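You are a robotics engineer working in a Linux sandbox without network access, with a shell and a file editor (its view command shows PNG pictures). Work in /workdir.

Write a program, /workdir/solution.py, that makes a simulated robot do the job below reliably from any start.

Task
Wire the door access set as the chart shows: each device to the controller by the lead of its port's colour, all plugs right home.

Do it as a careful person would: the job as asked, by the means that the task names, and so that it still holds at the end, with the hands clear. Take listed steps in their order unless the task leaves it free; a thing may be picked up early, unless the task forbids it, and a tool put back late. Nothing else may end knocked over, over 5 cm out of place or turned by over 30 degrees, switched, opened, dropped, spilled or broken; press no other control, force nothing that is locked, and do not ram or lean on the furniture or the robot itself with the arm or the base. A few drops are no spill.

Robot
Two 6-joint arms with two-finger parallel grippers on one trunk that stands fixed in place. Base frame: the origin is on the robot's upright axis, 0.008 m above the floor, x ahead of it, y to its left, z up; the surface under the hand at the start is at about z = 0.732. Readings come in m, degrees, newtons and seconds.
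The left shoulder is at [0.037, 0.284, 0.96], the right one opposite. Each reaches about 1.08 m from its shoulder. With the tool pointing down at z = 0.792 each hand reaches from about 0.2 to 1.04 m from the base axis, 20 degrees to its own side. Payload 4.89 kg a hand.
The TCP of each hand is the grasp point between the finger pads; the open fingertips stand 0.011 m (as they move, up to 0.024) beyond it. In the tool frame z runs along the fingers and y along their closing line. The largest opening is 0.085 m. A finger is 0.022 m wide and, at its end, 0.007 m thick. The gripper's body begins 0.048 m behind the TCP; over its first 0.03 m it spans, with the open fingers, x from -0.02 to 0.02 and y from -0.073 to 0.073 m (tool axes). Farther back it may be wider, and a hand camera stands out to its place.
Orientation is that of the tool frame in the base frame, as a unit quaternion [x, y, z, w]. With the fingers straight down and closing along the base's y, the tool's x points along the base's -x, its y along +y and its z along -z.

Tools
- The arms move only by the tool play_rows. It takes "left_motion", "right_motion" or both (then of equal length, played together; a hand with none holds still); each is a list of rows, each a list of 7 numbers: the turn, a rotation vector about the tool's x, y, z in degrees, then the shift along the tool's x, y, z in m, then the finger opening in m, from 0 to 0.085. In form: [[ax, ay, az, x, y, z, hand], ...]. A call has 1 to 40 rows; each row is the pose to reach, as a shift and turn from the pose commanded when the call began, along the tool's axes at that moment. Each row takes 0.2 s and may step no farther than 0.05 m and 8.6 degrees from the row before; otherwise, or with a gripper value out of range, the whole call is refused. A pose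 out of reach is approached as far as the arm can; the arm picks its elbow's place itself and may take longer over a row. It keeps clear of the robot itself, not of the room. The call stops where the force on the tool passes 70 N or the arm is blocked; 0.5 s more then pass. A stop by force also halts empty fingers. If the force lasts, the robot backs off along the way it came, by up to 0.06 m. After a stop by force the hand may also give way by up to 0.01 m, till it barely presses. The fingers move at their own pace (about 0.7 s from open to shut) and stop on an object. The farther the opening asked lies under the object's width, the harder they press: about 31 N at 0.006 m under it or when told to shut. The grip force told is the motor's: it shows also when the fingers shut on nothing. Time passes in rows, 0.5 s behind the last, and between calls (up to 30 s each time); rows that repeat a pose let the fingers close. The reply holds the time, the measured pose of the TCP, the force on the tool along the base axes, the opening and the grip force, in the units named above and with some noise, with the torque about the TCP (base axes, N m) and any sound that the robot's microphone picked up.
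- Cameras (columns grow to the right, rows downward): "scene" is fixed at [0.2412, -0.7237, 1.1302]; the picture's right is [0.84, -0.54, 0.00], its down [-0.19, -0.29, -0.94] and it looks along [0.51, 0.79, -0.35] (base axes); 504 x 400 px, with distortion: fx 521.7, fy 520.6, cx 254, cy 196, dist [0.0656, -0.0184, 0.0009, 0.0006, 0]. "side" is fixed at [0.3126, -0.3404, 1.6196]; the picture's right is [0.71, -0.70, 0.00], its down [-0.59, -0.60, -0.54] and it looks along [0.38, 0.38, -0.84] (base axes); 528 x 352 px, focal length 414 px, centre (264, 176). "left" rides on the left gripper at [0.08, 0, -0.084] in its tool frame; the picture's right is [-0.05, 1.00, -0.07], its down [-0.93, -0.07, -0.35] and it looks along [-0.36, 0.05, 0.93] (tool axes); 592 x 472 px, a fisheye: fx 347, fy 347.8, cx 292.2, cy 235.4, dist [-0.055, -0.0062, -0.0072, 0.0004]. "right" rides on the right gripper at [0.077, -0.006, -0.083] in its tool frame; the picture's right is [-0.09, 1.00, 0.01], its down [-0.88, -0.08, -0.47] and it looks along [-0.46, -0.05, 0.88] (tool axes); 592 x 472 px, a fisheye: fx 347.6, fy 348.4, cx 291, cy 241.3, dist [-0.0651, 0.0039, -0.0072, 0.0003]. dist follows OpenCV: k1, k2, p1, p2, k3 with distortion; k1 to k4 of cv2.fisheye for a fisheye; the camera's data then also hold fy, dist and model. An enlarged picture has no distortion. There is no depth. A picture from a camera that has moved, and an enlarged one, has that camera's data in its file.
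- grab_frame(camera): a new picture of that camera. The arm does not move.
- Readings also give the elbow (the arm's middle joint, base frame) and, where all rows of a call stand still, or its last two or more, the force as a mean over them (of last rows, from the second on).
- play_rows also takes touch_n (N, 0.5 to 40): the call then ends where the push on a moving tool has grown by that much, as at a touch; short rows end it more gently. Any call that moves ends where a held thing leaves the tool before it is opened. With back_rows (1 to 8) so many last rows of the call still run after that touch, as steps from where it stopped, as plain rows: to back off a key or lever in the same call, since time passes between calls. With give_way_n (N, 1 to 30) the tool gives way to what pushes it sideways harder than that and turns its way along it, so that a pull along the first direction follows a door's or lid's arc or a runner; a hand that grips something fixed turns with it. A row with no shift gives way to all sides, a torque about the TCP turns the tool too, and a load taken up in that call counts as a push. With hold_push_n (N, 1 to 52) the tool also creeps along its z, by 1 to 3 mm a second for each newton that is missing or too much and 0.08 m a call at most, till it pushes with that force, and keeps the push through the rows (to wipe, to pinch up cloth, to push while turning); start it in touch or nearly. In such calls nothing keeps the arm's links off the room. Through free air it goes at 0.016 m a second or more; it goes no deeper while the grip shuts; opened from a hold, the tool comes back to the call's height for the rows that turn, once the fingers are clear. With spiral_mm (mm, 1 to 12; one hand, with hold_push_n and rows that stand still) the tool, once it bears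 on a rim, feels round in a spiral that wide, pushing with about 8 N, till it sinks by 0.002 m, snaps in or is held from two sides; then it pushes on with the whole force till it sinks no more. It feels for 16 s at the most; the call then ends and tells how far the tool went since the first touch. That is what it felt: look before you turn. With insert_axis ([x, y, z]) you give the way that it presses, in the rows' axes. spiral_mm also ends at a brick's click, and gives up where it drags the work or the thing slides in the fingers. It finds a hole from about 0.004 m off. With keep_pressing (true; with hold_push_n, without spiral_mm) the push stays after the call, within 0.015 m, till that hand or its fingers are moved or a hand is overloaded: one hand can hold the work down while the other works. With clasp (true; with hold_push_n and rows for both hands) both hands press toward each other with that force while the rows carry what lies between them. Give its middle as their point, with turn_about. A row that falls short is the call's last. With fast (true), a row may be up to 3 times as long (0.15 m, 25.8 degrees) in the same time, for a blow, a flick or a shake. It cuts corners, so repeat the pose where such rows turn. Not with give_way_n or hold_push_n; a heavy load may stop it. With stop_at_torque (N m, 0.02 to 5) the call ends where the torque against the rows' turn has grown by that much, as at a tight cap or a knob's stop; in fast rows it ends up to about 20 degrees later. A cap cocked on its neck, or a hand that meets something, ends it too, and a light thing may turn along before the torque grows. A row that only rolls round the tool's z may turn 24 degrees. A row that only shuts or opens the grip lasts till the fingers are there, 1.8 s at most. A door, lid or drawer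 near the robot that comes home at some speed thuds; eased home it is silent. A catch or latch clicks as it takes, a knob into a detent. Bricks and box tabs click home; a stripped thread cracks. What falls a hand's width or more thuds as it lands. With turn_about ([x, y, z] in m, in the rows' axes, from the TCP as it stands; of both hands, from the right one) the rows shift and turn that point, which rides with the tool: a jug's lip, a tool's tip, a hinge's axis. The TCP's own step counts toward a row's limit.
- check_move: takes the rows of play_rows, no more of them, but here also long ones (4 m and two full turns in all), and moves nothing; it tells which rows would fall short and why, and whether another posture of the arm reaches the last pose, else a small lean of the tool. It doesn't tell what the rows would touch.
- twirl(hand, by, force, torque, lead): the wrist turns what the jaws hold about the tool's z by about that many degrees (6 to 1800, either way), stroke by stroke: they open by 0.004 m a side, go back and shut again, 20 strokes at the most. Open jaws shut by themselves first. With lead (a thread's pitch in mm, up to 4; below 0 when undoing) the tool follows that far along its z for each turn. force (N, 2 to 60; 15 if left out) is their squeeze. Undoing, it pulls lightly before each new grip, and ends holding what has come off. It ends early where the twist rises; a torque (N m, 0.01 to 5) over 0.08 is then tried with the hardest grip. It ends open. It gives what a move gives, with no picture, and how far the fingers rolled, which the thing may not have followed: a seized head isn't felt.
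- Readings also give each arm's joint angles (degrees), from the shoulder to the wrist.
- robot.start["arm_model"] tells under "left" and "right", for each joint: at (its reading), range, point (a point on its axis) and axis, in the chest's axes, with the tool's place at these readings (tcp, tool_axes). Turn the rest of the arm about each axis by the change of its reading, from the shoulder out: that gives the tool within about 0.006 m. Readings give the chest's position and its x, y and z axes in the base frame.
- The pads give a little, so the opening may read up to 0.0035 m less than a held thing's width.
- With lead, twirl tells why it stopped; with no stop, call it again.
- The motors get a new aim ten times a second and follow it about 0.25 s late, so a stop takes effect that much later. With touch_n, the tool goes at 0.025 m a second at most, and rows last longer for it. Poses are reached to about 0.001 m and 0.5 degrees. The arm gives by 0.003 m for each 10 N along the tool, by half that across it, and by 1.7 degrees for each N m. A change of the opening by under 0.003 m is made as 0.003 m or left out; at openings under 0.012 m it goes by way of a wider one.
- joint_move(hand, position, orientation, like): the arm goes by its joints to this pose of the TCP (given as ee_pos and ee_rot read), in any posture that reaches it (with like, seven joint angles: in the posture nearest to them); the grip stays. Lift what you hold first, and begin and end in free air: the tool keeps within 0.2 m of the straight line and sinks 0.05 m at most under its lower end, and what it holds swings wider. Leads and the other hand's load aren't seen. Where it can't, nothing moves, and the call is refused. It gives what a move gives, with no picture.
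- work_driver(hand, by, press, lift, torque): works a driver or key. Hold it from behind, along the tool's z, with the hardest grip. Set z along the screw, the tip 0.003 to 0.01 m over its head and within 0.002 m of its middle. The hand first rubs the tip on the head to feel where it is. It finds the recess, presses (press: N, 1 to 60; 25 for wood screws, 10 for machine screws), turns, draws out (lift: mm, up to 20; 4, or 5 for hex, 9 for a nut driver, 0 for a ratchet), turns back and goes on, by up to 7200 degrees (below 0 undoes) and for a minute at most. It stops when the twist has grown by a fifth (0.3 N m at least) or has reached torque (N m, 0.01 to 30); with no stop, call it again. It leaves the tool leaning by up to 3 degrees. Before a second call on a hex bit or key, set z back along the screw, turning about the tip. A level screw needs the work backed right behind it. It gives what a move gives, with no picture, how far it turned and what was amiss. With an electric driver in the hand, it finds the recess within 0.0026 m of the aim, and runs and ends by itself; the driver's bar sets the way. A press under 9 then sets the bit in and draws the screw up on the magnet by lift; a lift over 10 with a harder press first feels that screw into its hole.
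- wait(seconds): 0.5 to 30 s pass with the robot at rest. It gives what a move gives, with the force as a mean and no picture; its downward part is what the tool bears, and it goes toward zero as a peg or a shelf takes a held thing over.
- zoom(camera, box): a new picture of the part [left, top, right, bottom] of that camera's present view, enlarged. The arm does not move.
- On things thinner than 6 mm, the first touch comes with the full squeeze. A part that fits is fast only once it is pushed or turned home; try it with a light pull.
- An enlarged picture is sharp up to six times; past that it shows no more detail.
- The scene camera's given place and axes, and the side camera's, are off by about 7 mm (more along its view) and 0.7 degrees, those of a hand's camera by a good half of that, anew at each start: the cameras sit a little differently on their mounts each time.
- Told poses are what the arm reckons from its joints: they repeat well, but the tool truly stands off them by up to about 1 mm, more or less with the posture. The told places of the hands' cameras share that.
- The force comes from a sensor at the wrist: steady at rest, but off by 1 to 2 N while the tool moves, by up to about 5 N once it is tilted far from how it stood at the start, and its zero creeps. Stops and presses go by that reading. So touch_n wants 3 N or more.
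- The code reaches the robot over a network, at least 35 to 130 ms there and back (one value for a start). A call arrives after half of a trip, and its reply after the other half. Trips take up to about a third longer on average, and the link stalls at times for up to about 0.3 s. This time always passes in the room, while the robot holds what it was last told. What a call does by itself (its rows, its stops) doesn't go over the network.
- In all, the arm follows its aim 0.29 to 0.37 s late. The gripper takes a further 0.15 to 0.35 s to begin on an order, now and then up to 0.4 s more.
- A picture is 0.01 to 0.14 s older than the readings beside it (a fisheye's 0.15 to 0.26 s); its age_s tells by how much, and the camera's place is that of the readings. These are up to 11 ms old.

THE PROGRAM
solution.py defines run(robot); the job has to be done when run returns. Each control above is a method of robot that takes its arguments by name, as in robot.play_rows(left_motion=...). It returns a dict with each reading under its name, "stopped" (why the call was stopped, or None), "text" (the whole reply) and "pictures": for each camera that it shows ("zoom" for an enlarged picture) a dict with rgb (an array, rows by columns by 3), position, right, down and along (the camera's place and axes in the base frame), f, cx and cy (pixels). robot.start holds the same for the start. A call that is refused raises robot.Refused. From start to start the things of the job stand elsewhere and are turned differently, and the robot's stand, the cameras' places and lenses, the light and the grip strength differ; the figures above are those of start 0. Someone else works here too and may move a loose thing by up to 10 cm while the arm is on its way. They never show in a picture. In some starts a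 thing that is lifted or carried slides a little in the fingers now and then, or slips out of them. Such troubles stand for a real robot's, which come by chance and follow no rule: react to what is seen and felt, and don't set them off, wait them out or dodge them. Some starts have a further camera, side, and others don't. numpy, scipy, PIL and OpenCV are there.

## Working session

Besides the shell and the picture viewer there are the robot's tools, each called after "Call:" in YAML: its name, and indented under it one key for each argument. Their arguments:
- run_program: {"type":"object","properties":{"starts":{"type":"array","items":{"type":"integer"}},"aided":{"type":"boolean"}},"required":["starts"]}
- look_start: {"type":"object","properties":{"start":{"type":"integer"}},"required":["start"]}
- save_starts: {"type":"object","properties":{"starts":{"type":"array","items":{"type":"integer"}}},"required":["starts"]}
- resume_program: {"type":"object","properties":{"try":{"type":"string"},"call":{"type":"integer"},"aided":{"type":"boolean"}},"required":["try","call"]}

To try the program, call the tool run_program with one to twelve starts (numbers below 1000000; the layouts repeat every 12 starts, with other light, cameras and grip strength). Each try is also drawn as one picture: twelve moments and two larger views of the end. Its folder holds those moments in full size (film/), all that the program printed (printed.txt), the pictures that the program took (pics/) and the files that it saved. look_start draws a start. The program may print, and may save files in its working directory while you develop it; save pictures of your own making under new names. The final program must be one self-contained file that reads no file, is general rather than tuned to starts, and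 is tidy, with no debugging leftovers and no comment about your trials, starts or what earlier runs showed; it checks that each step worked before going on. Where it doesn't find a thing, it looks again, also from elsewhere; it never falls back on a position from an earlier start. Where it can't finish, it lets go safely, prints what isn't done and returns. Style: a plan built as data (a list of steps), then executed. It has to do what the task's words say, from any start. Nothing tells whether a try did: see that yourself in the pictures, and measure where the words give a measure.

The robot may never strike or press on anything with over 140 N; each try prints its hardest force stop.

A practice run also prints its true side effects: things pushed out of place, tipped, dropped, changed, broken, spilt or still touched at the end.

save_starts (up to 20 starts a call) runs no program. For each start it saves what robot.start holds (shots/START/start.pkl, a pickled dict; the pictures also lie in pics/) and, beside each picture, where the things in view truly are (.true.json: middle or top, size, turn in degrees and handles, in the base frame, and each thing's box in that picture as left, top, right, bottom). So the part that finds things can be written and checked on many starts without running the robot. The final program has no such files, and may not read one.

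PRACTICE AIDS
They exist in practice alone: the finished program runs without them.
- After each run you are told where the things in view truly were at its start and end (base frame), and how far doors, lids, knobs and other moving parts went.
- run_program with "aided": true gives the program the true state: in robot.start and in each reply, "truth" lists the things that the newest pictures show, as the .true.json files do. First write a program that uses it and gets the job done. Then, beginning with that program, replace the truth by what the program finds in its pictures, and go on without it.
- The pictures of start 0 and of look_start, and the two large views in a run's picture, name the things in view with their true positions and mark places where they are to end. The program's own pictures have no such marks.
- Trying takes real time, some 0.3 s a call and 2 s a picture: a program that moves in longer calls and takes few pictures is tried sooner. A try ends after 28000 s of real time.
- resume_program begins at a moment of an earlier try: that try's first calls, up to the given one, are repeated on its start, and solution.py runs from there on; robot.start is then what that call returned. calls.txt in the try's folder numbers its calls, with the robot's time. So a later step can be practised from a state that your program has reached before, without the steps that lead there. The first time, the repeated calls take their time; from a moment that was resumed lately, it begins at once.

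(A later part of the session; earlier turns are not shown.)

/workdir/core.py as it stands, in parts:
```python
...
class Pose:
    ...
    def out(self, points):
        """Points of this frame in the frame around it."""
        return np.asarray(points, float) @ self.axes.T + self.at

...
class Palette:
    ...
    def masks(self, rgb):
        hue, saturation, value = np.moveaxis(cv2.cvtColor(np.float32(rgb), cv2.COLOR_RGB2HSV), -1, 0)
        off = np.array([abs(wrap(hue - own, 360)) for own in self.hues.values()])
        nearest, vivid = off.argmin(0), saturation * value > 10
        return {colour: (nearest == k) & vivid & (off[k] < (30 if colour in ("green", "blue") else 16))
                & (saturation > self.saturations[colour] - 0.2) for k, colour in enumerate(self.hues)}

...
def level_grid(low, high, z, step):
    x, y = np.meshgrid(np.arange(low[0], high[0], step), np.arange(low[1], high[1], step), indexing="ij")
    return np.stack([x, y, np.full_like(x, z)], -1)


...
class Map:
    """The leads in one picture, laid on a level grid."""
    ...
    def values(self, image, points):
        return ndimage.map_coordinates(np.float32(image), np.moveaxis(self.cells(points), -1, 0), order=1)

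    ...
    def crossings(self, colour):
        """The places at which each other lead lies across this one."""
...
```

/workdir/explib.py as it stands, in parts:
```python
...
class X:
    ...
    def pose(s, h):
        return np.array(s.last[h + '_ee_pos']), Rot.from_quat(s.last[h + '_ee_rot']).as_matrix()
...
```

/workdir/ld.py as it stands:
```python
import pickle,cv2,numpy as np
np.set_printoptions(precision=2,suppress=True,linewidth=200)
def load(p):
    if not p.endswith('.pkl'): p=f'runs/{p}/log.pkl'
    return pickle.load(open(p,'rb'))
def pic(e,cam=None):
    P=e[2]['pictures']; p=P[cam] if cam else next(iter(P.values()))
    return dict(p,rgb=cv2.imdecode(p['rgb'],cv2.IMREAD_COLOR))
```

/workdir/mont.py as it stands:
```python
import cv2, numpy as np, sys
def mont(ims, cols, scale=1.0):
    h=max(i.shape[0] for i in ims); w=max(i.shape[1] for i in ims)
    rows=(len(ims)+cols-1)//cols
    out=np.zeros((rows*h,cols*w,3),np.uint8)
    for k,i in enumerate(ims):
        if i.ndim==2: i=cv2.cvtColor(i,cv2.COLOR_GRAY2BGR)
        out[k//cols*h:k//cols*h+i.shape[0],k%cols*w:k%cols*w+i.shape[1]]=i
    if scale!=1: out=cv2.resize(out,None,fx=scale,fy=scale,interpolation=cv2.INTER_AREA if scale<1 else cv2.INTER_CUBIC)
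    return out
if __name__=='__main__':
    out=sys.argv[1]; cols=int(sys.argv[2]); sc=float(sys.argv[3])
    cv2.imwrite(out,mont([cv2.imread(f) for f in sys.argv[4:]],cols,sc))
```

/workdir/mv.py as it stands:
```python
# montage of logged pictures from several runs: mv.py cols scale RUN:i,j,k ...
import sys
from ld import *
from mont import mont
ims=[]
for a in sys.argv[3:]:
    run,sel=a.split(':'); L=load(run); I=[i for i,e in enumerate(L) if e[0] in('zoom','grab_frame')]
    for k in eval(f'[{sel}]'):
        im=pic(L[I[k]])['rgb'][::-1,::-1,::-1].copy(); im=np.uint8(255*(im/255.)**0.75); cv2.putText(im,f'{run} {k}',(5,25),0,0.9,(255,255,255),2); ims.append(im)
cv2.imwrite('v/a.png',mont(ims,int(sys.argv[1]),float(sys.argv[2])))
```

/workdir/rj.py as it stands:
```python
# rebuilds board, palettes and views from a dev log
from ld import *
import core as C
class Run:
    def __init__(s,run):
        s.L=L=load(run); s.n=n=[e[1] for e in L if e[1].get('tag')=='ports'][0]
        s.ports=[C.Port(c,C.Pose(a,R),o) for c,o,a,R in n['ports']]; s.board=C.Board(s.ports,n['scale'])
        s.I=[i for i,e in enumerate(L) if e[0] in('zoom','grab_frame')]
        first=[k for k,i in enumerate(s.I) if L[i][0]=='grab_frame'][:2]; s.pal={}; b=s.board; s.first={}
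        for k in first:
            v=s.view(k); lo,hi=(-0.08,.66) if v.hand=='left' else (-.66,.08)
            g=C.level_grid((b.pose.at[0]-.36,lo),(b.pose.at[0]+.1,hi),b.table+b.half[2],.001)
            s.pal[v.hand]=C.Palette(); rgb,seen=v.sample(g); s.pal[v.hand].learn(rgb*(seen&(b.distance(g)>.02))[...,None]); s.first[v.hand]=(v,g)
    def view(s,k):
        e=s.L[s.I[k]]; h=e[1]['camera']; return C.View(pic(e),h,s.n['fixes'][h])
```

View /workdir/v/a.png

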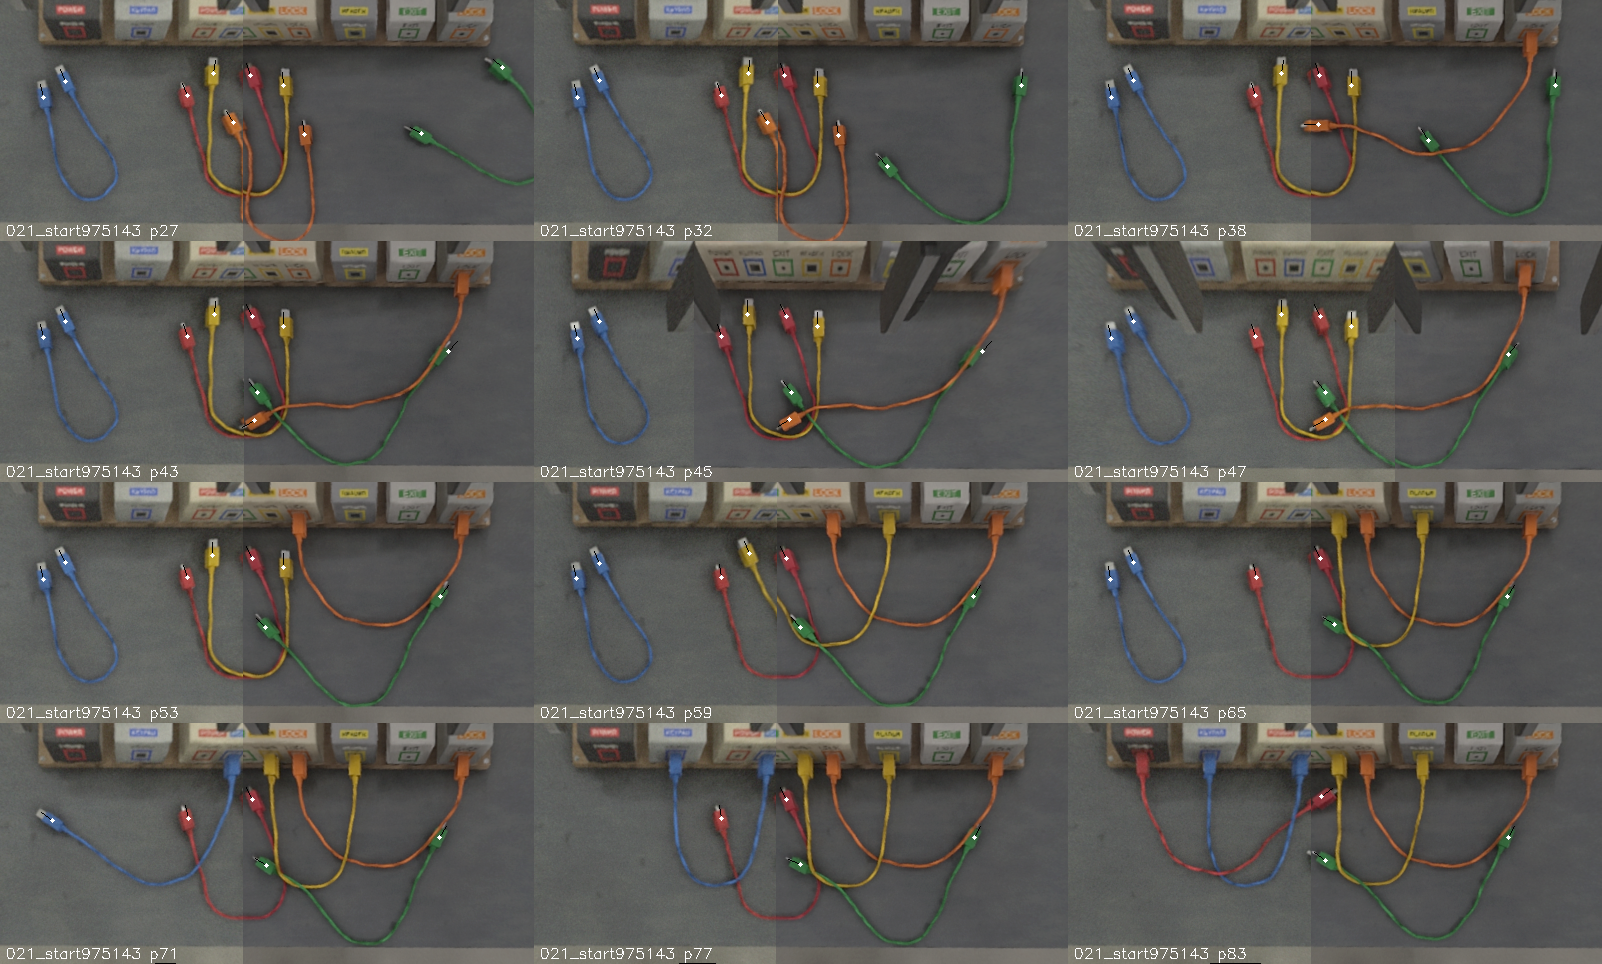

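```bash
cd /workdir && python mv.py 4 0.5 021_start975143:84,86,89,94,115,144,146,147 && sed -n '/^444/,/^510/p;/^872/,$p' runs/021_start975143/notes.txt | cut -c1-170 | grep -v STOP; ls runs/021_start975143/film
```

```text
444 p83 loose r0.97 g0.85 g0.84
444 p83 choose red port of the controller left to_port True at [ 0.831 -0.018] yaw -54 bury 0.0 tangle 0.0 first 0.4
452 p85 examine q 1.00 z 0.3 ypr [-53.4, -0.5, -3.4]
452 p85 grip body cost 1.7 at [-8.1, -1.2, -6.4] open 23.6 lean 0.0 entry [0.0, 0.0, 0.0] tip False to_port False
456 p86 approach q 0.96 moved [-0.3, -0.3, -0.1] z 0.2 ypr [-53.4, -0.4, -4.2]
460 p86 down off [-0.1, -0.1, 0.5] F [-0.5  0.1 -0.1] w 24.4
462 p86 shut w 15.6 F [-0.5  0.1 -0.1] held [-8.1, 1.7, 18.2] grip 34.2
465 p86 carry w 15.6 F [-0.4 -0.4 -1. ] 
465 p86 layout by [-29.4, 70.6, -55.7]
469 p86 carry w 16.1 F [-0.2 -0.8 -0.8] 
480 p88 loose r0.99 g0.88 g0.85
480 p88 choose red port of the controller left to_port True at [0.821 0.037] yaw -6 bury 0.0 tangle 0.0 first 1.9
487 p90 examine q 0.91 z 1.3 ypr [-5.6, 4.9, 0.5]
487 p90 grip sweep cost 3.3 at [-1.5, -0.1, -6.3] open 22.1 lean 0.28 entry [-12.1, 7.0, 0.0] tip True to_port True
491 p91 approach q 0.91 moved [0.1, -0.3, -0.0] z 1.3 ypr [-5.8, 5.3, -0.0]
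500 p91 down off [-2.5, 0.6, 9.9] F [0.6 2.5 1. ] w 21.6
500 p91 TROUBLE the fingers met something beside the plug
510 p93 loose r0.95 g0.86 g0.81
872 p143 loose r0.89
872 p143 choose red port of the controller left to_port True at [0.828 0.027] yaw -6 bury 0.0 tangle 0.0 first 13.9
880 p145 examine q 0.87 z 1.0 ypr [-13.2, 4.3, -3.1]
880 p145 grip body cost 11.7 at [-1.5, 0.4, -6.6] open 26.7 lean 0.52 entry [0.0, 0.0, 0.0] tip True to_port True
884 p146 approach q 0.83 moved [-0.0, -0.2, 0.2] z 1.2 ypr [-13.4, 5.1, -1.1]
888 p146 down off [-0.2, 0.0, 0.1] F [ 1.2  0.8 -0.2] w 26.8
890 p146 shut w 15.6 F [ 1.4  1.4 -0.6] held [-2.8, -0.0, 23.8] grip 33.3
894 p146 carry w 15.6 F [ 1.4  0.9 -1.6] 
898 p146 carry w 15.6 F [0.6 1.7 0.7] 
898 p147 hold q 0.85 by [0.1, -0.3, -0.1] [-0.0, -0.0, -0.0]
912 p147 push 9.5:2 6.7:7 5.0:10 1.6:13 -0.0:12! -0.3:17 -0.3:25 side [4. 4.] 
00_0s.png
01_31s.png
02_54s.png
03_103s.png
04_158s.png
05_232s.png
06_288s.png
07_400s.png
08_554s.png
09_722s.png
10_804s.png
11_935s.png
```

View /workdir/v/a.png

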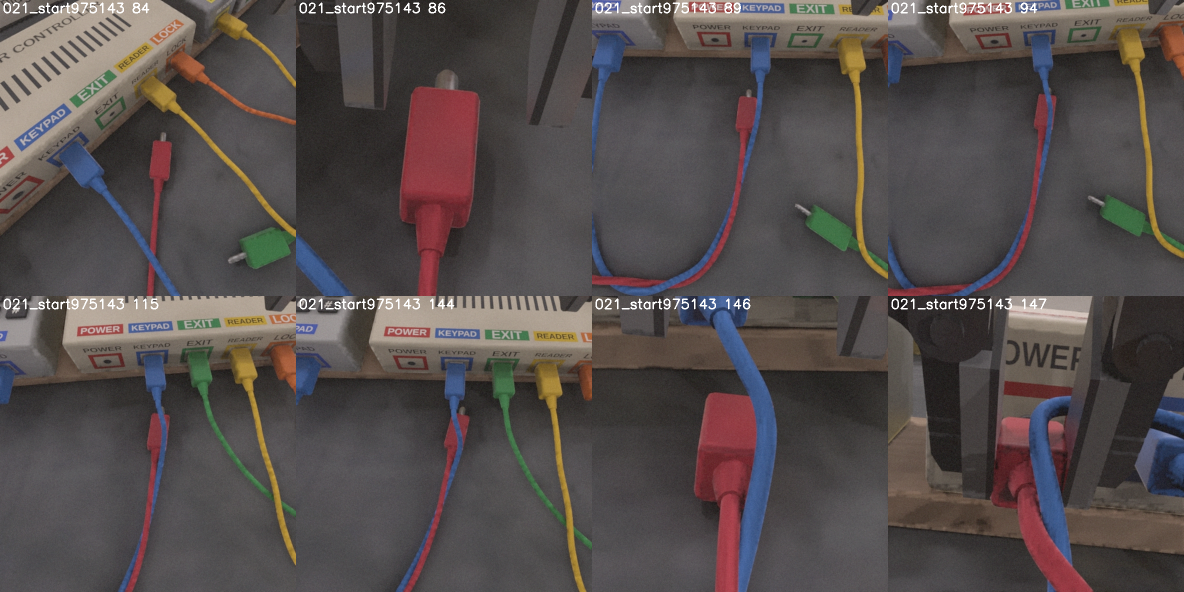

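```bash
cd /workdir && python sv.py 3 $(for r in runs/021_*; do [ -f $r/log.pkl ] && echo "$(basename $r):[0]"; done) $(ls -d runs/013_* | head -4 | while read r; do echo "$(basename $r):[0]"; done)
```

```text
(no output)
```

View /workdir/v/a.png

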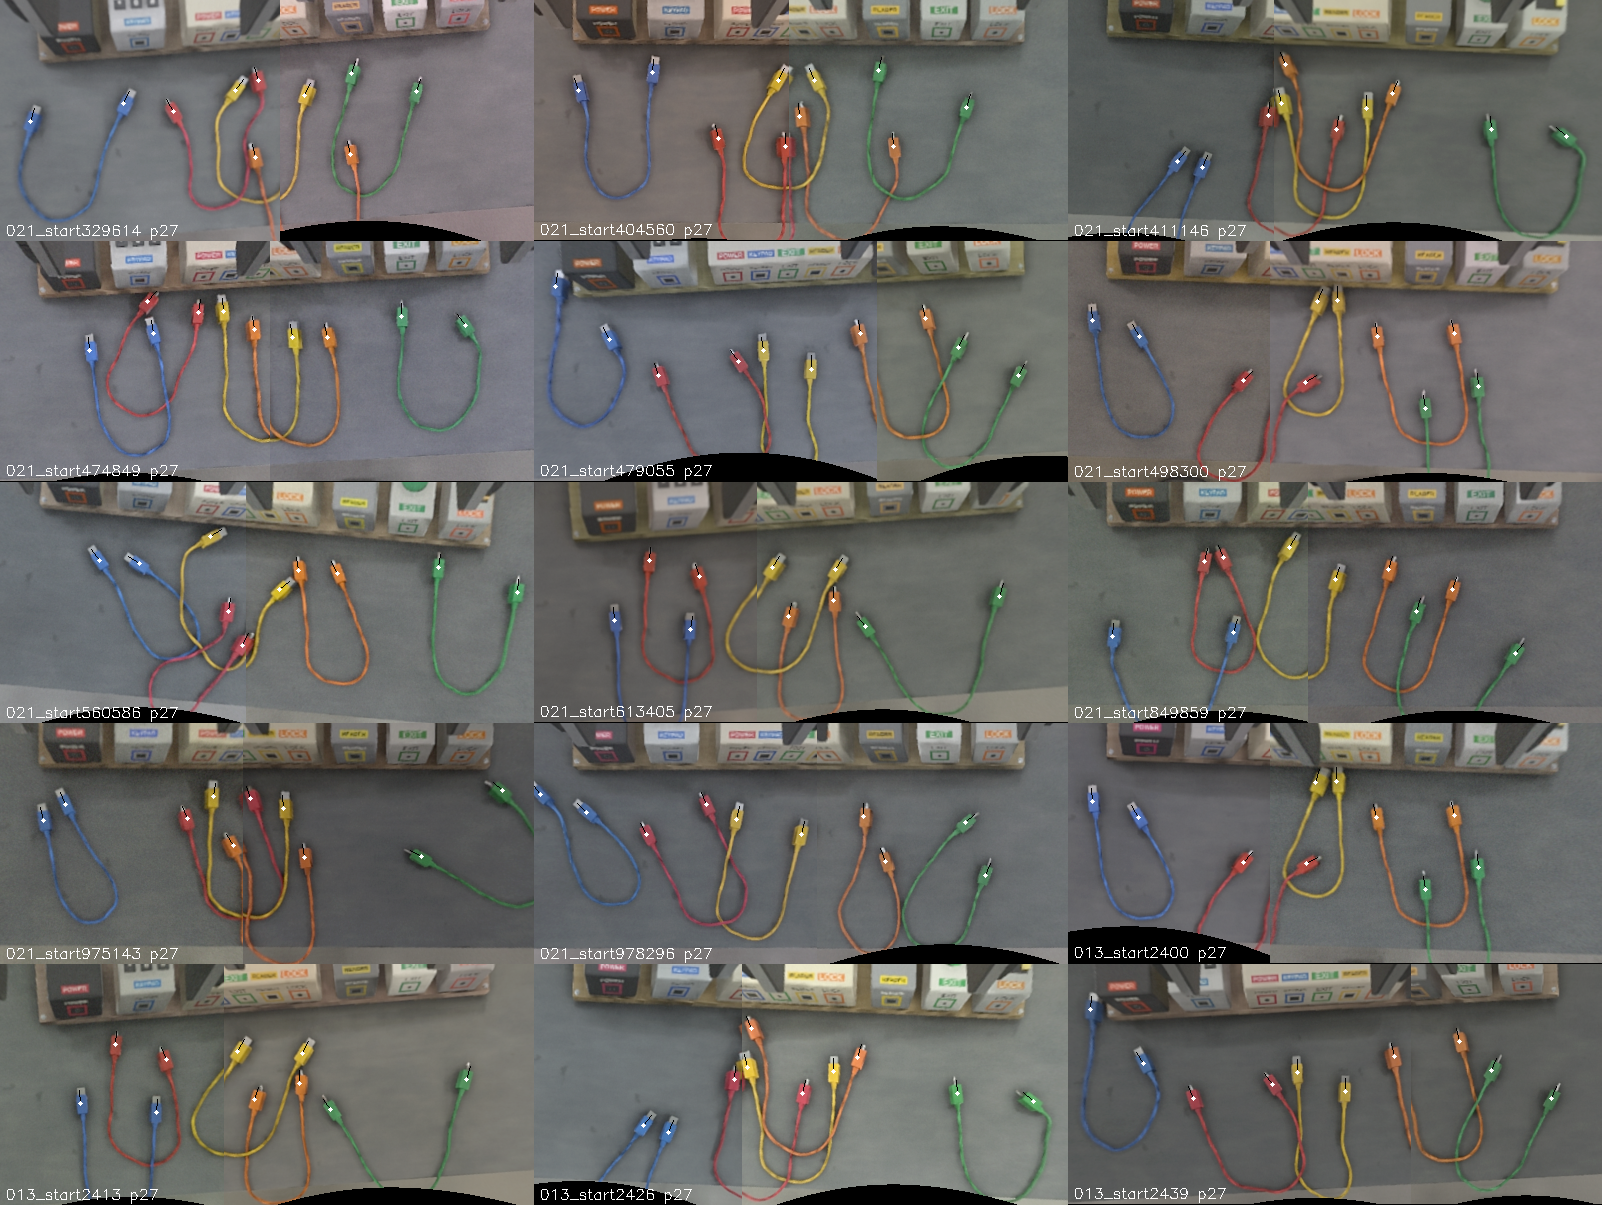

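```bash
cd /workdir && cat > ord.py <<'E'
# order of moves per try: ord.py PREFIX...
import sys,glob,re,os
rows=[]
for p in sys.argv[1:]:
    for f in glob.glob(f'runs/{p}_*/notes.txt'):
        s=int(f.split('start')[1].split('/')[0]); out=[]; t=0
        for l in open(f):
            w=l.split()
            if len(w)<3: continue
            t=w[0]
            if w[2]=='choose': out.append(w[3][0].upper()+w[7][0]+('' if w[10]=='True' else '(clear)'))
            elif w[2]=='grip' and w[3]!='body': out[-1]+='.'+w[3]
            elif w[2]=='layout' and 'clear' not in out[-1]: out[-1]+='(lay)'
            elif w[2]=='TROUBLE': out[-1]+='!'+'_'.join(w[4:7])
            elif w[2] in('SPIRAL','HOOKED','STOP','SOUND'): out[-1]+='#'+w[2][:4]
        rows.append((s%12,p,s,t,' '.join(out)))
for r in sorted(rows): print(*r[:4],r[4][:330])
E
python ord.py 010 013 021; python sv.py 3 $(ls -d runs/013_* | while read r; do s=${r##*start}; [ $((s%12)) = 5 ] && echo "$(basename $r):[0,1,2,3,4,5,6,7,8]"; done)
```

```text
0 010 120 538 Od Oc Bc(clear) Rd Rc Bc Bd Gc(clear) Yd Yc Gc Gd
0 013 2400 526 Bc(clear) Rd Rc Bc Bd Od Oc Gc(clear) Yd Yc Gc Gd
0 021 498300 622 Bc(clear) Rd!plug_has_shifted(lay) Rd Rc Bc Bd Yd Yc Gc Od Oc#STOP#SPIR Gd
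1 010 121 519 Yd Yc Bc Rd Rc Bd Od.sweep Oc Gd Gc.sweep
1 013 2413 630 Yc(clear) Gc Gd Bc Rd Rc Bd Od.sweep!lead_is_caught#HOOK Od.cable Yd!plug_has_shifted(lay) Od Oc Yd Yc
1 021 613405 762 Yc(clear) Gc Gd Bc Rd Rc Bd Od.sweep!lead_is_caught#HOOK Od.cable Yd Yc.sweep!lead_is_caught Yc.cable Yc.cable Yc Od.cable Od Oc.sweep
2 010 122 724 Gc(clear) Od Yd(clear).cable Oc Yd Gc Gd Rd.cable Bc Bd Rc(clear).sweep Yc.cable Yc.cable Yc Rd Rc
2 013 2426 533 Gc(clear) Od Oc Rd Rc Gc Gd Yd Yc Bc Bd
2 021 411146 573 Gc(clear) Od Oc Rd Rc Gc Gd Yd Yc Bc Bd
3 010 123 520 Od Oc Yc(clear) Yd Yc Bc Bd Rd Rc Gc Gd
3 013 2439 528 Yc(clear) Yd Yc Bc Bd Rd Rc Gc Od Oc Gd.sweep
3 021 479055 1328 Yd Yc Bc Bd Gc Od Oc Gd.sweep Rd Rc#SPIR!plug_did_not(lay) Rc(lay) Rc(lay) Rc(lay) Rc.sweep(lay) Rc(lay) Rc.sweep(lay) Rc(lay) Rc.sweep(lay) Rc.cable!lead_is_caught#HOOK Rc.sweep(lay) Rc(lay) Rc(lay) Rc.sweep(lay) Rc(lay) Rc.sweep(lay) Rc(lay) Rc.sweep(lay) Rc(lay) Rc.sweep(lay) Rc.cable
4 010 124 523 Gc(clear) Yd Yc Rd Rc Bc Bd Gc Gd Od Oc
4 013 2452 601 Rd Rc Gc(clear) Yd Yc Od Bc Bd Oc.sweep Gc.sweep Gd.sweep
4 021 404560 578 Rd Rc Gc(clear) Yd Yc Oc(clear) Gc Gd Bc Bd Od Oc
5 010 125 614 Yd Yc Od!lead_is_caught Bc Bd Rc Rd Oc Gc Gd Od.sweep!lead_is_caught Od.cable Od
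5 013 2465 573 Od Oc Yd.cable!lead_is_caught Yd.cable Bc Bd Rc Rd Yc Yd Gc Gd.sweep
6 010 126 576 Gc Gd Od Oc Rd Yd.sweep!fingers_met_something Yc(clear) Rc Bc Bd Yd.cable Yd Yc.sweep
6 013 2478 505 Gc Gd Od Oc Rd Yd.sweep Yc Rc Bc Bd
6 021 560586 630 Gc Gd Od Oc Rd Yc(clear) Rc Yd.sweep!fingers_met_something Yd.cable Yd Yc.sweep Bc Bd
7 010 127 610 Gc(clear) Od Oc Yd Gc(clear) Bc Rd#STOP!plug_slipped_out Rc Rd Bd Gd Yc.cable Yc Gc
7 013 2491 542 Gc(clear) Od Oc Yd Gc(clear) Yc Gc Gd Bc Rd Rc Bd
7 021 849859 619 Gc(clear) Od Oc Yd Gc(clear) Bc Rd Rc Bd Gd Yc.cable Yc Gc
8 010 128 558 Od Oc Yd Rd Yc.sweep#STOP#SPIR Rc Bc Bd Gc Gd
8 013 2504 542 Od Oc Yd Yc.sweep Rd Rc.cable Rc Bc Bd Gc Gd
8 021 978296 1211 Od Oc Yd#STOP#SPIR Yc.sweep Rd!plug_has_shifted(lay) Rd Rc!plug_is_not Rc!plug_is_not Rc!plug_is_not Bc Bd Rc!plug_is_not Rc!plug_is_not Gc Gd Rc.sweep!plug_does_not Rc!plug_is_not Rc!plug_is_not Rc.cable Rc.sweep!plug_does_not Rc.cable Rc.cable Rc!plug_has_shifted(lay) Rc!plug_has_shifted(lay) Rc!plug_has_shifted(lay) Rc!plug_h
9 010 129 532 Gd(clear) Od Yd Oc Yc Gc Gd Bd(clear) Rd Rc Bc Bd
9 013 2517 532 Gd(clear) Od Yd Oc Yc Bd(clear) Bc Rd Bd Rc Gc Gd
9 021 474849 555 Gd(clear) Od Yd Oc Yc Gc Gd Bd(clear) Bc Rd Bd Rc
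10 010 130 903 Od Gc(clear) Yd Rd Oc Rc.cable Yc Rc!plug_is_not Gd Gc Bc Bd Rc!lead_is_caught Rc.cable!lead_is_caught Rc.sweep!fingers_met_something Rc!plug_has_shifted(lay) Rc!plug_is_not Rc.sweep!plug_is_not Rc!plug_is_not Rc.cable!cable_is_not Rc.sweep!plug_is_not Rc!plug_is_not
10 013 2530 538 Rd Od Yd(clear) Oc Rc.cable Rc Yc Gc Yd Gd Bc Bd
10 021 329614 615 Rd#STOP#SPIR Od Yd(clear) Rc Oc Yc Gc Yd Gd.cable Gd Bc Bd
11 010 131 659 Gc(clear) Od Yd Gc(clear).sweep Oc Yc Bc Bd Rd Rc.cable!fingers_met_something Rc.cable!cable_is_not Gd Rc.cable Gc Rc
11 013 2543 695 Gc(clear) Od Gc(clear) Oc Yd Yc Bc Bd Rd Rc Gd.sweep Gc.sweep!fingers_met_something Gc.sweep!fingers_met_something Gc.cable Gc
11 021 975143 935 Gc(clear) Od Gc(clear) Oc Yd Yc Bc Bd Rd Rc(lay) Rc.sweep!fingers_met_something Rc.cable!lead_is_caught Rc.sweep!fingers_met_something Gd.sweep Gc.sweep Rc.sweep!fingers_met_something Rc.cable!lead_is_caught Rc.sweep!fingers_met_something Rc.sweep!fingers_do_not Rc.cable!lead_is_caught Rc#STOP#STOP#STOP#STOP#STOP#STOP#STOP#STOP
```

View /workdir/v/a.png

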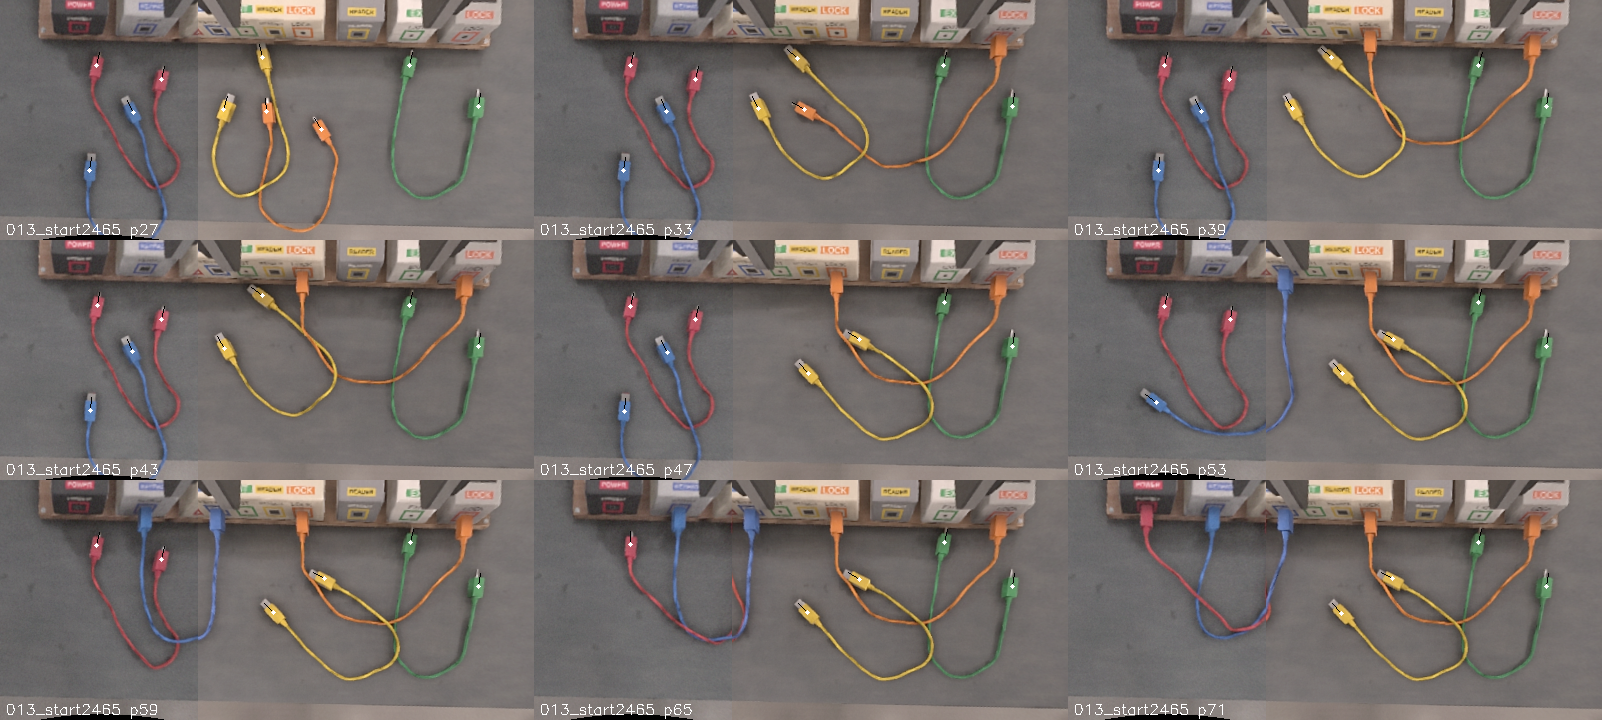

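```bash
cd /workdir && cat ld.py && cat > g1.py <<'E'
# collects survey states (plugs, filled ports, masks) from all dev logs
import glob,pickle,os,sys
import numpy as np, cv2
from rj import *
from multiprocessing import Pool
def one(run):
    R=Run(run); L=R.L; b=R.board; states=[]
    last=None
    for i,e in enumerate(L):
        t=e[1].get('tag')
        if t=='survey' and last is None: last=i
        if t=='loose': lo=e[1]
        if t=='choose':
            for p,f in zip(R.ports,L[last][1]['filled']): p.filled=f
            ks=[k for k,j in enumerate(R.I) if j>last][:2]; V=[R.view(k) for k in ks]
            seam=np.mean([v.pose.at[1] for v in V]); pts={c:[] for c in C.HUES}; cross=[]
            for v,(l,h) in zip(V,((seam-.08,.66),(-.66,seam+.08))):
                g=C.level_grid((b.pose.at[0]-.36,l),(b.pose.at[0]+.1,h),b.table+b.half[2],.001); m=C.Map(v,R.pal[v.hand],b,g)
                for c in C.HUES:
                    P=g[::2,::2][m.masks[c][::2,::2]][:,:2]; pts[c].append(P[(P[:,1]>seam)==(v.hand=='left')])
                cross.append({c:m.crossings(c) for c in C.HUES})
            states.append(dict(filled=L[last][1]['filled'],plugs=lo['plugs'],choose=e[1]['text'],pts={c:np.float32(np.vstack(p)) for c,p in pts.items()},cross=cross,events=[],ks=ks)); last=None
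        elif t and states and t not in('survey','loose'): states[-1]['events'].append((t,e[1]['text']))
    return run,dict(n=R.n,states=states)
if __name__=='__main__':
    runs=[f.split('/')[1] for p in sys.argv[2:] for f in sorted(glob.glob(f'runs/{p}_*/log.pkl'))]
    pickle.dump(dict(Pool(2).map(one,runs)),open(sys.argv[1],'wb'))
E
time python g1.py data/states.pkl 010 013 021; which gcc g++ cc; python --version; sed -n 1,40p src/b_ports.py
```

```text
import pickle,cv2,numpy as np
np.set_printoptions(precision=2,suppress=True,linewidth=200)
def load(p):
    if not p.endswith('.pkl'): p=f'runs/{p}/log.pkl'
    return pickle.load(open(p,'rb'))
def pic(e,cam=None):
    P=e[2]['pictures']; p=P[cam] if cam else next(iter(P.values()))
    return dict(p,rgb=cv2.imdecode(p['rgb'],cv2.IMREAD_COLOR))
Python 3.13.15

# ---------------------------------------------------------------- finding the ports

# The ports from left to right as the chart draws them; it decides between colours that look alike.
CHART = ("red", "blue", "red", "blue", "green", "yellow", "orange", "yellow", "green", "orange")
FRAME_HALF = np.array([0.0, 0.01225, 0.01025])   # half a port's coloured frame, to the middle of its line
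FRAME_LINE = 0.0035                              # width of that line
FRAME_CORNERS = np.array([[0, 1, 1], [0, -1, 1], [0, -1, -1], [0, 1, -1]]) * FRAME_HALF


def upright_grid(plane, half_width, half_height, step):
    across = np.arange(-round(half_width / step), round(half_width / step) + 1) * step
    upward = np.arange(-round(half_height / step), round(half_height / step) + 1) * step
    y, z = np.meshgrid(across, upward)
    return plane.out(np.stack([np.zeros_like(y), y, z], -1))


def frame_response(tint, per_metre):
    """How clearly a line in the shape of a frame differs in tint from both its borders."""
    line = FRAME_LINE * per_metre
    wide, high = FRAME_HALF[1:] * per_metre
    thick = int(line * 0.3) * 2 + 1
    steps = []
    for axis, half, box in ((0, high, (int(wide * 0.6) * 2 + 1, thick)), (1, wide, (thick, int(high * 0.6) * 2 + 1))):
        smooth = cv2.blur(tint, box)
        for sign in (1, -1):
            inner, middle, outer = (np.roll(smooth, sign * int(round(half + k * line)), axis) for k in (-0.95, 0, 1.05))
            steps += [middle - inner, middle - outer]
    direction = unit(sum(steps))
    return np.min([np.einsum("ijk,ijk->ij", step, direction) for step in steps], axis=0)


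def best_frames(rgb, seen, step, scales):
    """Frame response at each pixel of a picture laid on the port plane, and the scale that gave it."""
    tint = np.ascontiguousarray(cv2.cvtColor(np.float32(rgb) / 255, cv2.COLOR_RGB2Lab)[..., 1:])
    responses = np.array([frame_response(tint, scale / step) for scale in scales])
    reach = int(2.2 * FRAME_HALF[1] / step) | 1
    whole = cv2.erode(np.uint8(seen), np.ones((reach, reach), np.uint8), borderValue=0)
    return responses.max(0) * whole, np.asarray(scales)[responses.argmax(0)]

real	1m39.151s
user	2m40.052s
sys	0m7.796s
which: no gcc in (/usr/local/sbin:/usr/local/bin:/usr/sbin:/usr/bin:/sbin:/bin)
which: no g++ in (/usr/local/sbin:/usr/local/bin:/usr/sbin:/usr/bin:/sbin:/bin)
which: no cc in (/usr/local/sbin:/usr/local/bin:/usr/sbin:/usr/bin:/sbin:/bin)
```

```bash
cd /workdir && cat > g2.py <<'E'
import pickle,numpy as np
from scipy.spatial import cKDTree
D=pickle.load(open('data/states.pkl','rb'))
cx=lambda p:complex(p[0],p[1])
def leads(d,st):
    P=d['n']['ports']; sc=d['n']['scale']; o=(cx(P[0][2])+cx(P[-1][2]))/2; r=cx(P[0][3][:,0]); r/=abs(r); out={}
    for c in st['pts']:
        E=[((cx(p[2])-o)/r-0.015*sc,1+0j,True) for p,f in zip(P,st['filled']) if f and p[0]==c]+[((cx(a)-o)/r,np.exp(1j*y)/r,False) for cc,a,y in st['plugs'] if cc==c]
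        if len(E)==2:
            E.sort(key=lambda e:-(e[0]-0.04*e[1]).imag); out[c]=(E,(st['pts'][c]@[1,1j]-o)/r)
    return out
T=np.linspace(0,1,25)
def bez(E,L,st=0.027):
    a,b=(e[0]-st*e[1] for e in E); H=np.linspace(0.01,0.3,12)
    f=lambda h:(1-T)**3*a+3*T*(1-T)**2*(a-h*E[0][1])+3*T*T*(1-T)*(b-h*E[1][1])+T**3*b
    return f(np.interp(L,abs(np.diff(f(H[:,None]))).sum(1),H))
S=(np.arange(24)+.5)/24; M=np.sin(np.pi*np.outer([1,2],S))
def ela(E,L,st=0.027):
    a,b=(e[0]-st*e[1] for e in E); t0=np.angle(E[0][1])+np.pi; t1=np.angle(E[1][1])+2*np.pi; w=np.array([0,-.4])
    for _ in range(8):
        s=np.exp(1j*(t0+(t1-t0)*S+w@M))*L/24; m=b-a-s.sum(); J=1j*M@s
        w=w+np.clip(np.linalg.solve([J.real,J.imag],[m.real,m.imag]),-.3,.3)
    return a+np.r_[0,np.cumsum(s)]
if __name__=='__main__':
    d=next(iter(D.values())); P=d['n']['ports']; o=(P[0][2]+P[-1][2])/2; print([(p[0][0],round((p[2]-o)@p[3][:,1]/d['n']['scale'],3)) for p in P])
    for name,f in (('bez',bez),('ela',ela)):
        res={}
        for run,d in D.items():
            for st in d['states'][:12]:
                for c,(E,pts) in leads(d,st).items():
                    tr=cKDTree(np.c_[pts.real,pts.imag]); Ls=np.arange(.26,.42,.01); e=[]
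                    for L in Ls:
                        q=f(E,L*d['n']['scale']); q=q[q.real>-.27]; e.append(np.mean(tr.query(np.c_[q.real,q.imag])[0]))
                    res.setdefault((sum(x[2] for x in E),c),[]).append(e)
        for k in sorted(res):
            e=np.array(res[k]); j=np.median(e,0).argmin(); print(name,k,len(e),round(Ls[j],2),np.round(np.percentile(e[:,j],[50,90])*1e3,1),np.round(np.percentile(Ls[e.argmin(1)],[10,50,90]),2))
E
python g2.py
```

```text
[('r', np.float64(0.289)), ('b', np.float64(0.194)), ('r', np.float64(0.104)), ('b', np.float64(0.064)), ('g', np.float64(0.024)), ('y', np.float64(-0.016)), ('o', np.float64(-0.056)), ('y', np.float64(-0.136)), ('g', np.float64(-0.212)), ('o', np.float64(-0.289))]
bez (0, 'blue') 256 0.34 [ 6.7 13.5] [0.27 0.34 0.4 ]
bez (0, 'green') 274 0.36 [ 3.1 13.8] [0.31 0.36 0.41]
bez (0, 'orange') 140 0.35 [ 4.5 10.9] [0.34 0.35 0.41]
bez (0, 'red') 200 0.35 [ 4.8 15.1] [0.26 0.35 0.38]
bez (0, 'yellow') 183 0.34 [ 7.2 19. ] [0.26 0.34 0.41]
bez (1, 'blue') 49 0.36 [ 6.4 13.6] [0.34 0.36 0.36]
bez (1, 'green') 42 0.36 [ 6.9 13.9] [0.33 0.36 0.37]
bez (1, 'orange') 53 0.36 [ 5.1 15.4] [0.33 0.36 0.37]
bez (1, 'red') 67 0.37 [ 6.6 12.7] [0.34 0.36 0.37]
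bez (1, 'yellow') 66 0.36 [ 4.1 11.2] [0.34 0.35 0.37]
bez (2, 'blue') 102 0.35 [ 5.6 20.1] [0.27 0.35 0.36]
bez (2, 'green') 91 0.36 [5.2 8.1] [0.35 0.37 0.37]
bez (2, 'orange') 214 0.36 [3.4 6.9] [0.35 0.37 0.37]
bez (2, 'red') 140 0.37 [ 4.7 16.1] [0.34 0.35 0.36]
bez (2, 'yellow') 158 0.34 [ 5.3 25.4] [0.26 0.34 0.35]
ela (0, 'blue') 256 0.36 [2.5 6. ] [0.31 0.36 0.37]
ela (0, 'green') 274 0.35 [ 2.3 10. ] [0.31 0.35 0.36]
ela (0, 'orange') 140 0.35 [2.2 4.7] [0.31 0.35 0.37]
ela (0, 'red') 200 0.36 [2.9 9.9] [0.26 0.36 0.37]
ela (0, 'yellow') 183 0.35 [ 3.3 17. ] [0.29 0.35 0.36]
ela (1, 'blue') 49 0.36 [ 4.4 10.4] [0.35 0.36 0.37]
ela (1, 'green') 42 0.36 [ 4.1 10. ] [0.35 0.36 0.37]
ela (1, 'orange') 53 0.36 [ 3.2 10.7] [0.35 0.36 0.37]
ela (1, 'red') 67 0.37 [ 5.6 13.5] [0.34 0.36 0.37]
ela (1, 'yellow') 66 0.35 [3.6 7.7] [0.35 0.36 0.37]
ela (2, 'blue') 102 0.35 [ 6.9 18. ] [0.26 0.35 0.36]
ela (2, 'green') 91 0.36 [4.6 7.7] [0.35 0.36 0.37]
ela (2, 'orange') 214 0.36 [2.9 6.4] [0.35 0.36 0.37]
ela (2, 'red') 140 0.37 [ 4.9 15.9] [0.33 0.35 0.36]
ela (2, 'yellow') 158 0.35 [ 6.2 24.1] [0.26 0.35 0.36]
```

```bash
cd /workdir && cat > g3.py <<'E'
from g2 import *
import cv2
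from mont import mont
def transitions():
    out=[]
    for run,d in D.items():
        for a,b in zip(d['states'],d['states'][1:]):
            ev=[e[0] for e in a['events']]
            if 'TROUBLE' in ev or 'drawout' in ev: continue
            c=a['choose'].split()[0]; A,B=leads(d,a),leads(d,b)
            if c not in A or c not in B or any(e[2] for e in A[c][0]): continue
            k=int(('controller' in a['choose'])==(c in('red','blue')))
            over=sum(len(v) for side in a['cross'] for v in side[c].values())
            out.append((run,c,k,A[c],B[c],over))
    return out
if __name__=='__main__':
    Tr=transitions(); print(len(Tr)); ims=[]
    Tr.sort(key=lambda t:abs(t[3][0][1-t[2]][0]-t[4][0][t[2]][0]))
    for run,c,k,(E0,p0),(E1,p1),over in Tr[::5]:
        im=np.full((150,230,3),255,np.uint8); o=(E0[1-k][0].imag+E1[k][0].imag)/2; sg=1 if k==1 else -1
        f=lambda z:np.int32(np.c_[115-sg*(np.imag(z)-o)*480,-np.real(z)*480])
        for p,col in ((p0,(200,200,200)),(p1,(255,150,100))):
            for q in f(p): cv2.circle(im,tuple(map(int,q)),0,col)
        for E,col in ((E0,(0,0,0)),(E1,(0,0,255))):
            e=E[1-k]; cv2.polylines(im,[f(np.array([e[0]-.015*e[1],e[0]+.015*e[1]]))],False,col,2)
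        cv2.putText(im,f'{abs(E0[1-k][0]-E1[k][0]):.2f} {over}',(2,145),0,.4,(0,0,0)); im[:,0]=0; im[0]=0; ims.append(im)
    cv2.imwrite('v/a.png',mont(ims[:42],7))
E
python g3.py
```

```text
215
```

View /workdir/v/a.png

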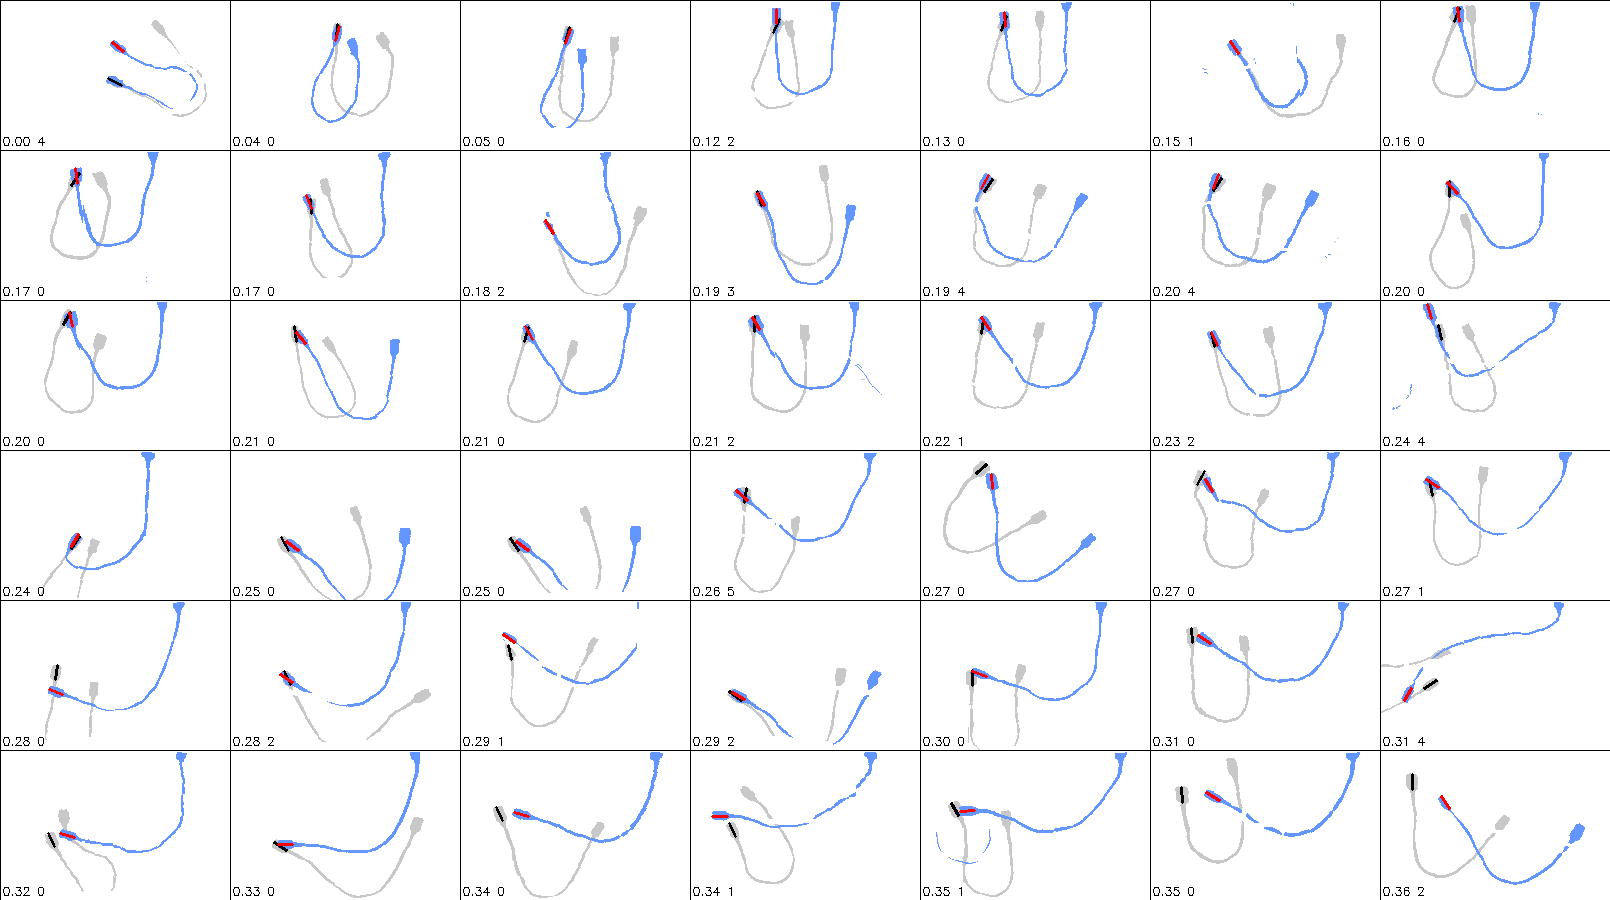

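```bash
cd /workdir && cat > g4.py <<'E'
from g3 import *
from scipy.optimize import minimize
N=28; SH=np.clip((np.arange(N)-1.5)/(N-4),0,1)
def line(E,give,p,L):
    (a,ya),(b,yb)=E
    modes=np.array([np.sin(np.pi*SH),p[0]*np.sin(2*np.pi*SH),give[0]*(1-SH),give[1]*SH])
    th=ya+np.pi+(yb-ya+np.pi)*SH+p[1]*np.sin(2*np.pi*SH)
    for _ in range(6):
        s=np.exp(1j*th)*L/N; m=b-a-s.sum(); J=1j*modes@s
        th=th+np.clip(np.linalg.lstsq([J.real,J.imag],[m.real,m.imag],rcond=None)[0],-.5,.5)@modes
    return a+np.r_[0,np.cumsum(s)],(th[0]-np.pi,th[-1]-2*np.pi),abs(m)
def moved(E,k,to,p,L):
    E=list(E); E[k]=to; o,y=E[1-k]; anchor=to[0]-p[3]; d=abs(o-anchor)
    E[1-k]=(anchor+(o-anchor)*min(1,p[4]/d),y)
    return line(E,[p[2]*(k==1),p[2]*(k==0)],p,L)
Tr=[t for t in transitions() if t[5]==0]
data=[([(e[0],np.angle(e[1])) for e in E0],k,[(e[0],np.angle(e[1])) for e in E1],cKDTree(np.c_[p1.real,p1.imag]),0.414*D[run]['n']['scale']) for run,c,k,(E0,p0),(E1,p1),over in Tr]
def errs(p):
    out=[]
    for E0,k,E1,tr,L in data:
        q,y,m=moved(E0,k,E1[k],p,L); e=q[[0,-1]][1-k]; q=q[q.real>-.27]
        out.append((np.mean(tr.query(np.c_[q.real,q.imag])[0]),abs(e-E1[1-k][0]),abs(y[1-k]-E1[1-k][1]),m))
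    return np.array(out)
p=np.array([.5,-.4,2.,.05,.28]); print(len(data)); print(np.percentile(errs(p),[50,90,99],axis=0).round(4))
r=minimize(lambda p:np.mean(np.minimum(errs(p)@[1,.3,.01,1],.04)),p,method='Nelder-Mead',options=dict(maxfev=400)); print(r.x); print(np.percentile(errs(r.x),[50,90,99],axis=0).round(4))
E
python g4.py
```

```text
103
[[0.0071 0.0107 0.1667 0.    ]
 [0.0154 0.0277 0.4188 0.    ]
 [0.024  0.0634 1.6256 0.    ]]
[ 0.34622459 -0.70795563  0.67402928  0.07651659  0.27415001]
[[0.0062 0.0106 0.0915 0.    ]
 [0.0135 0.0252 0.2723 0.    ]
 [0.0243 0.0611 1.1626 0.    ]]
```

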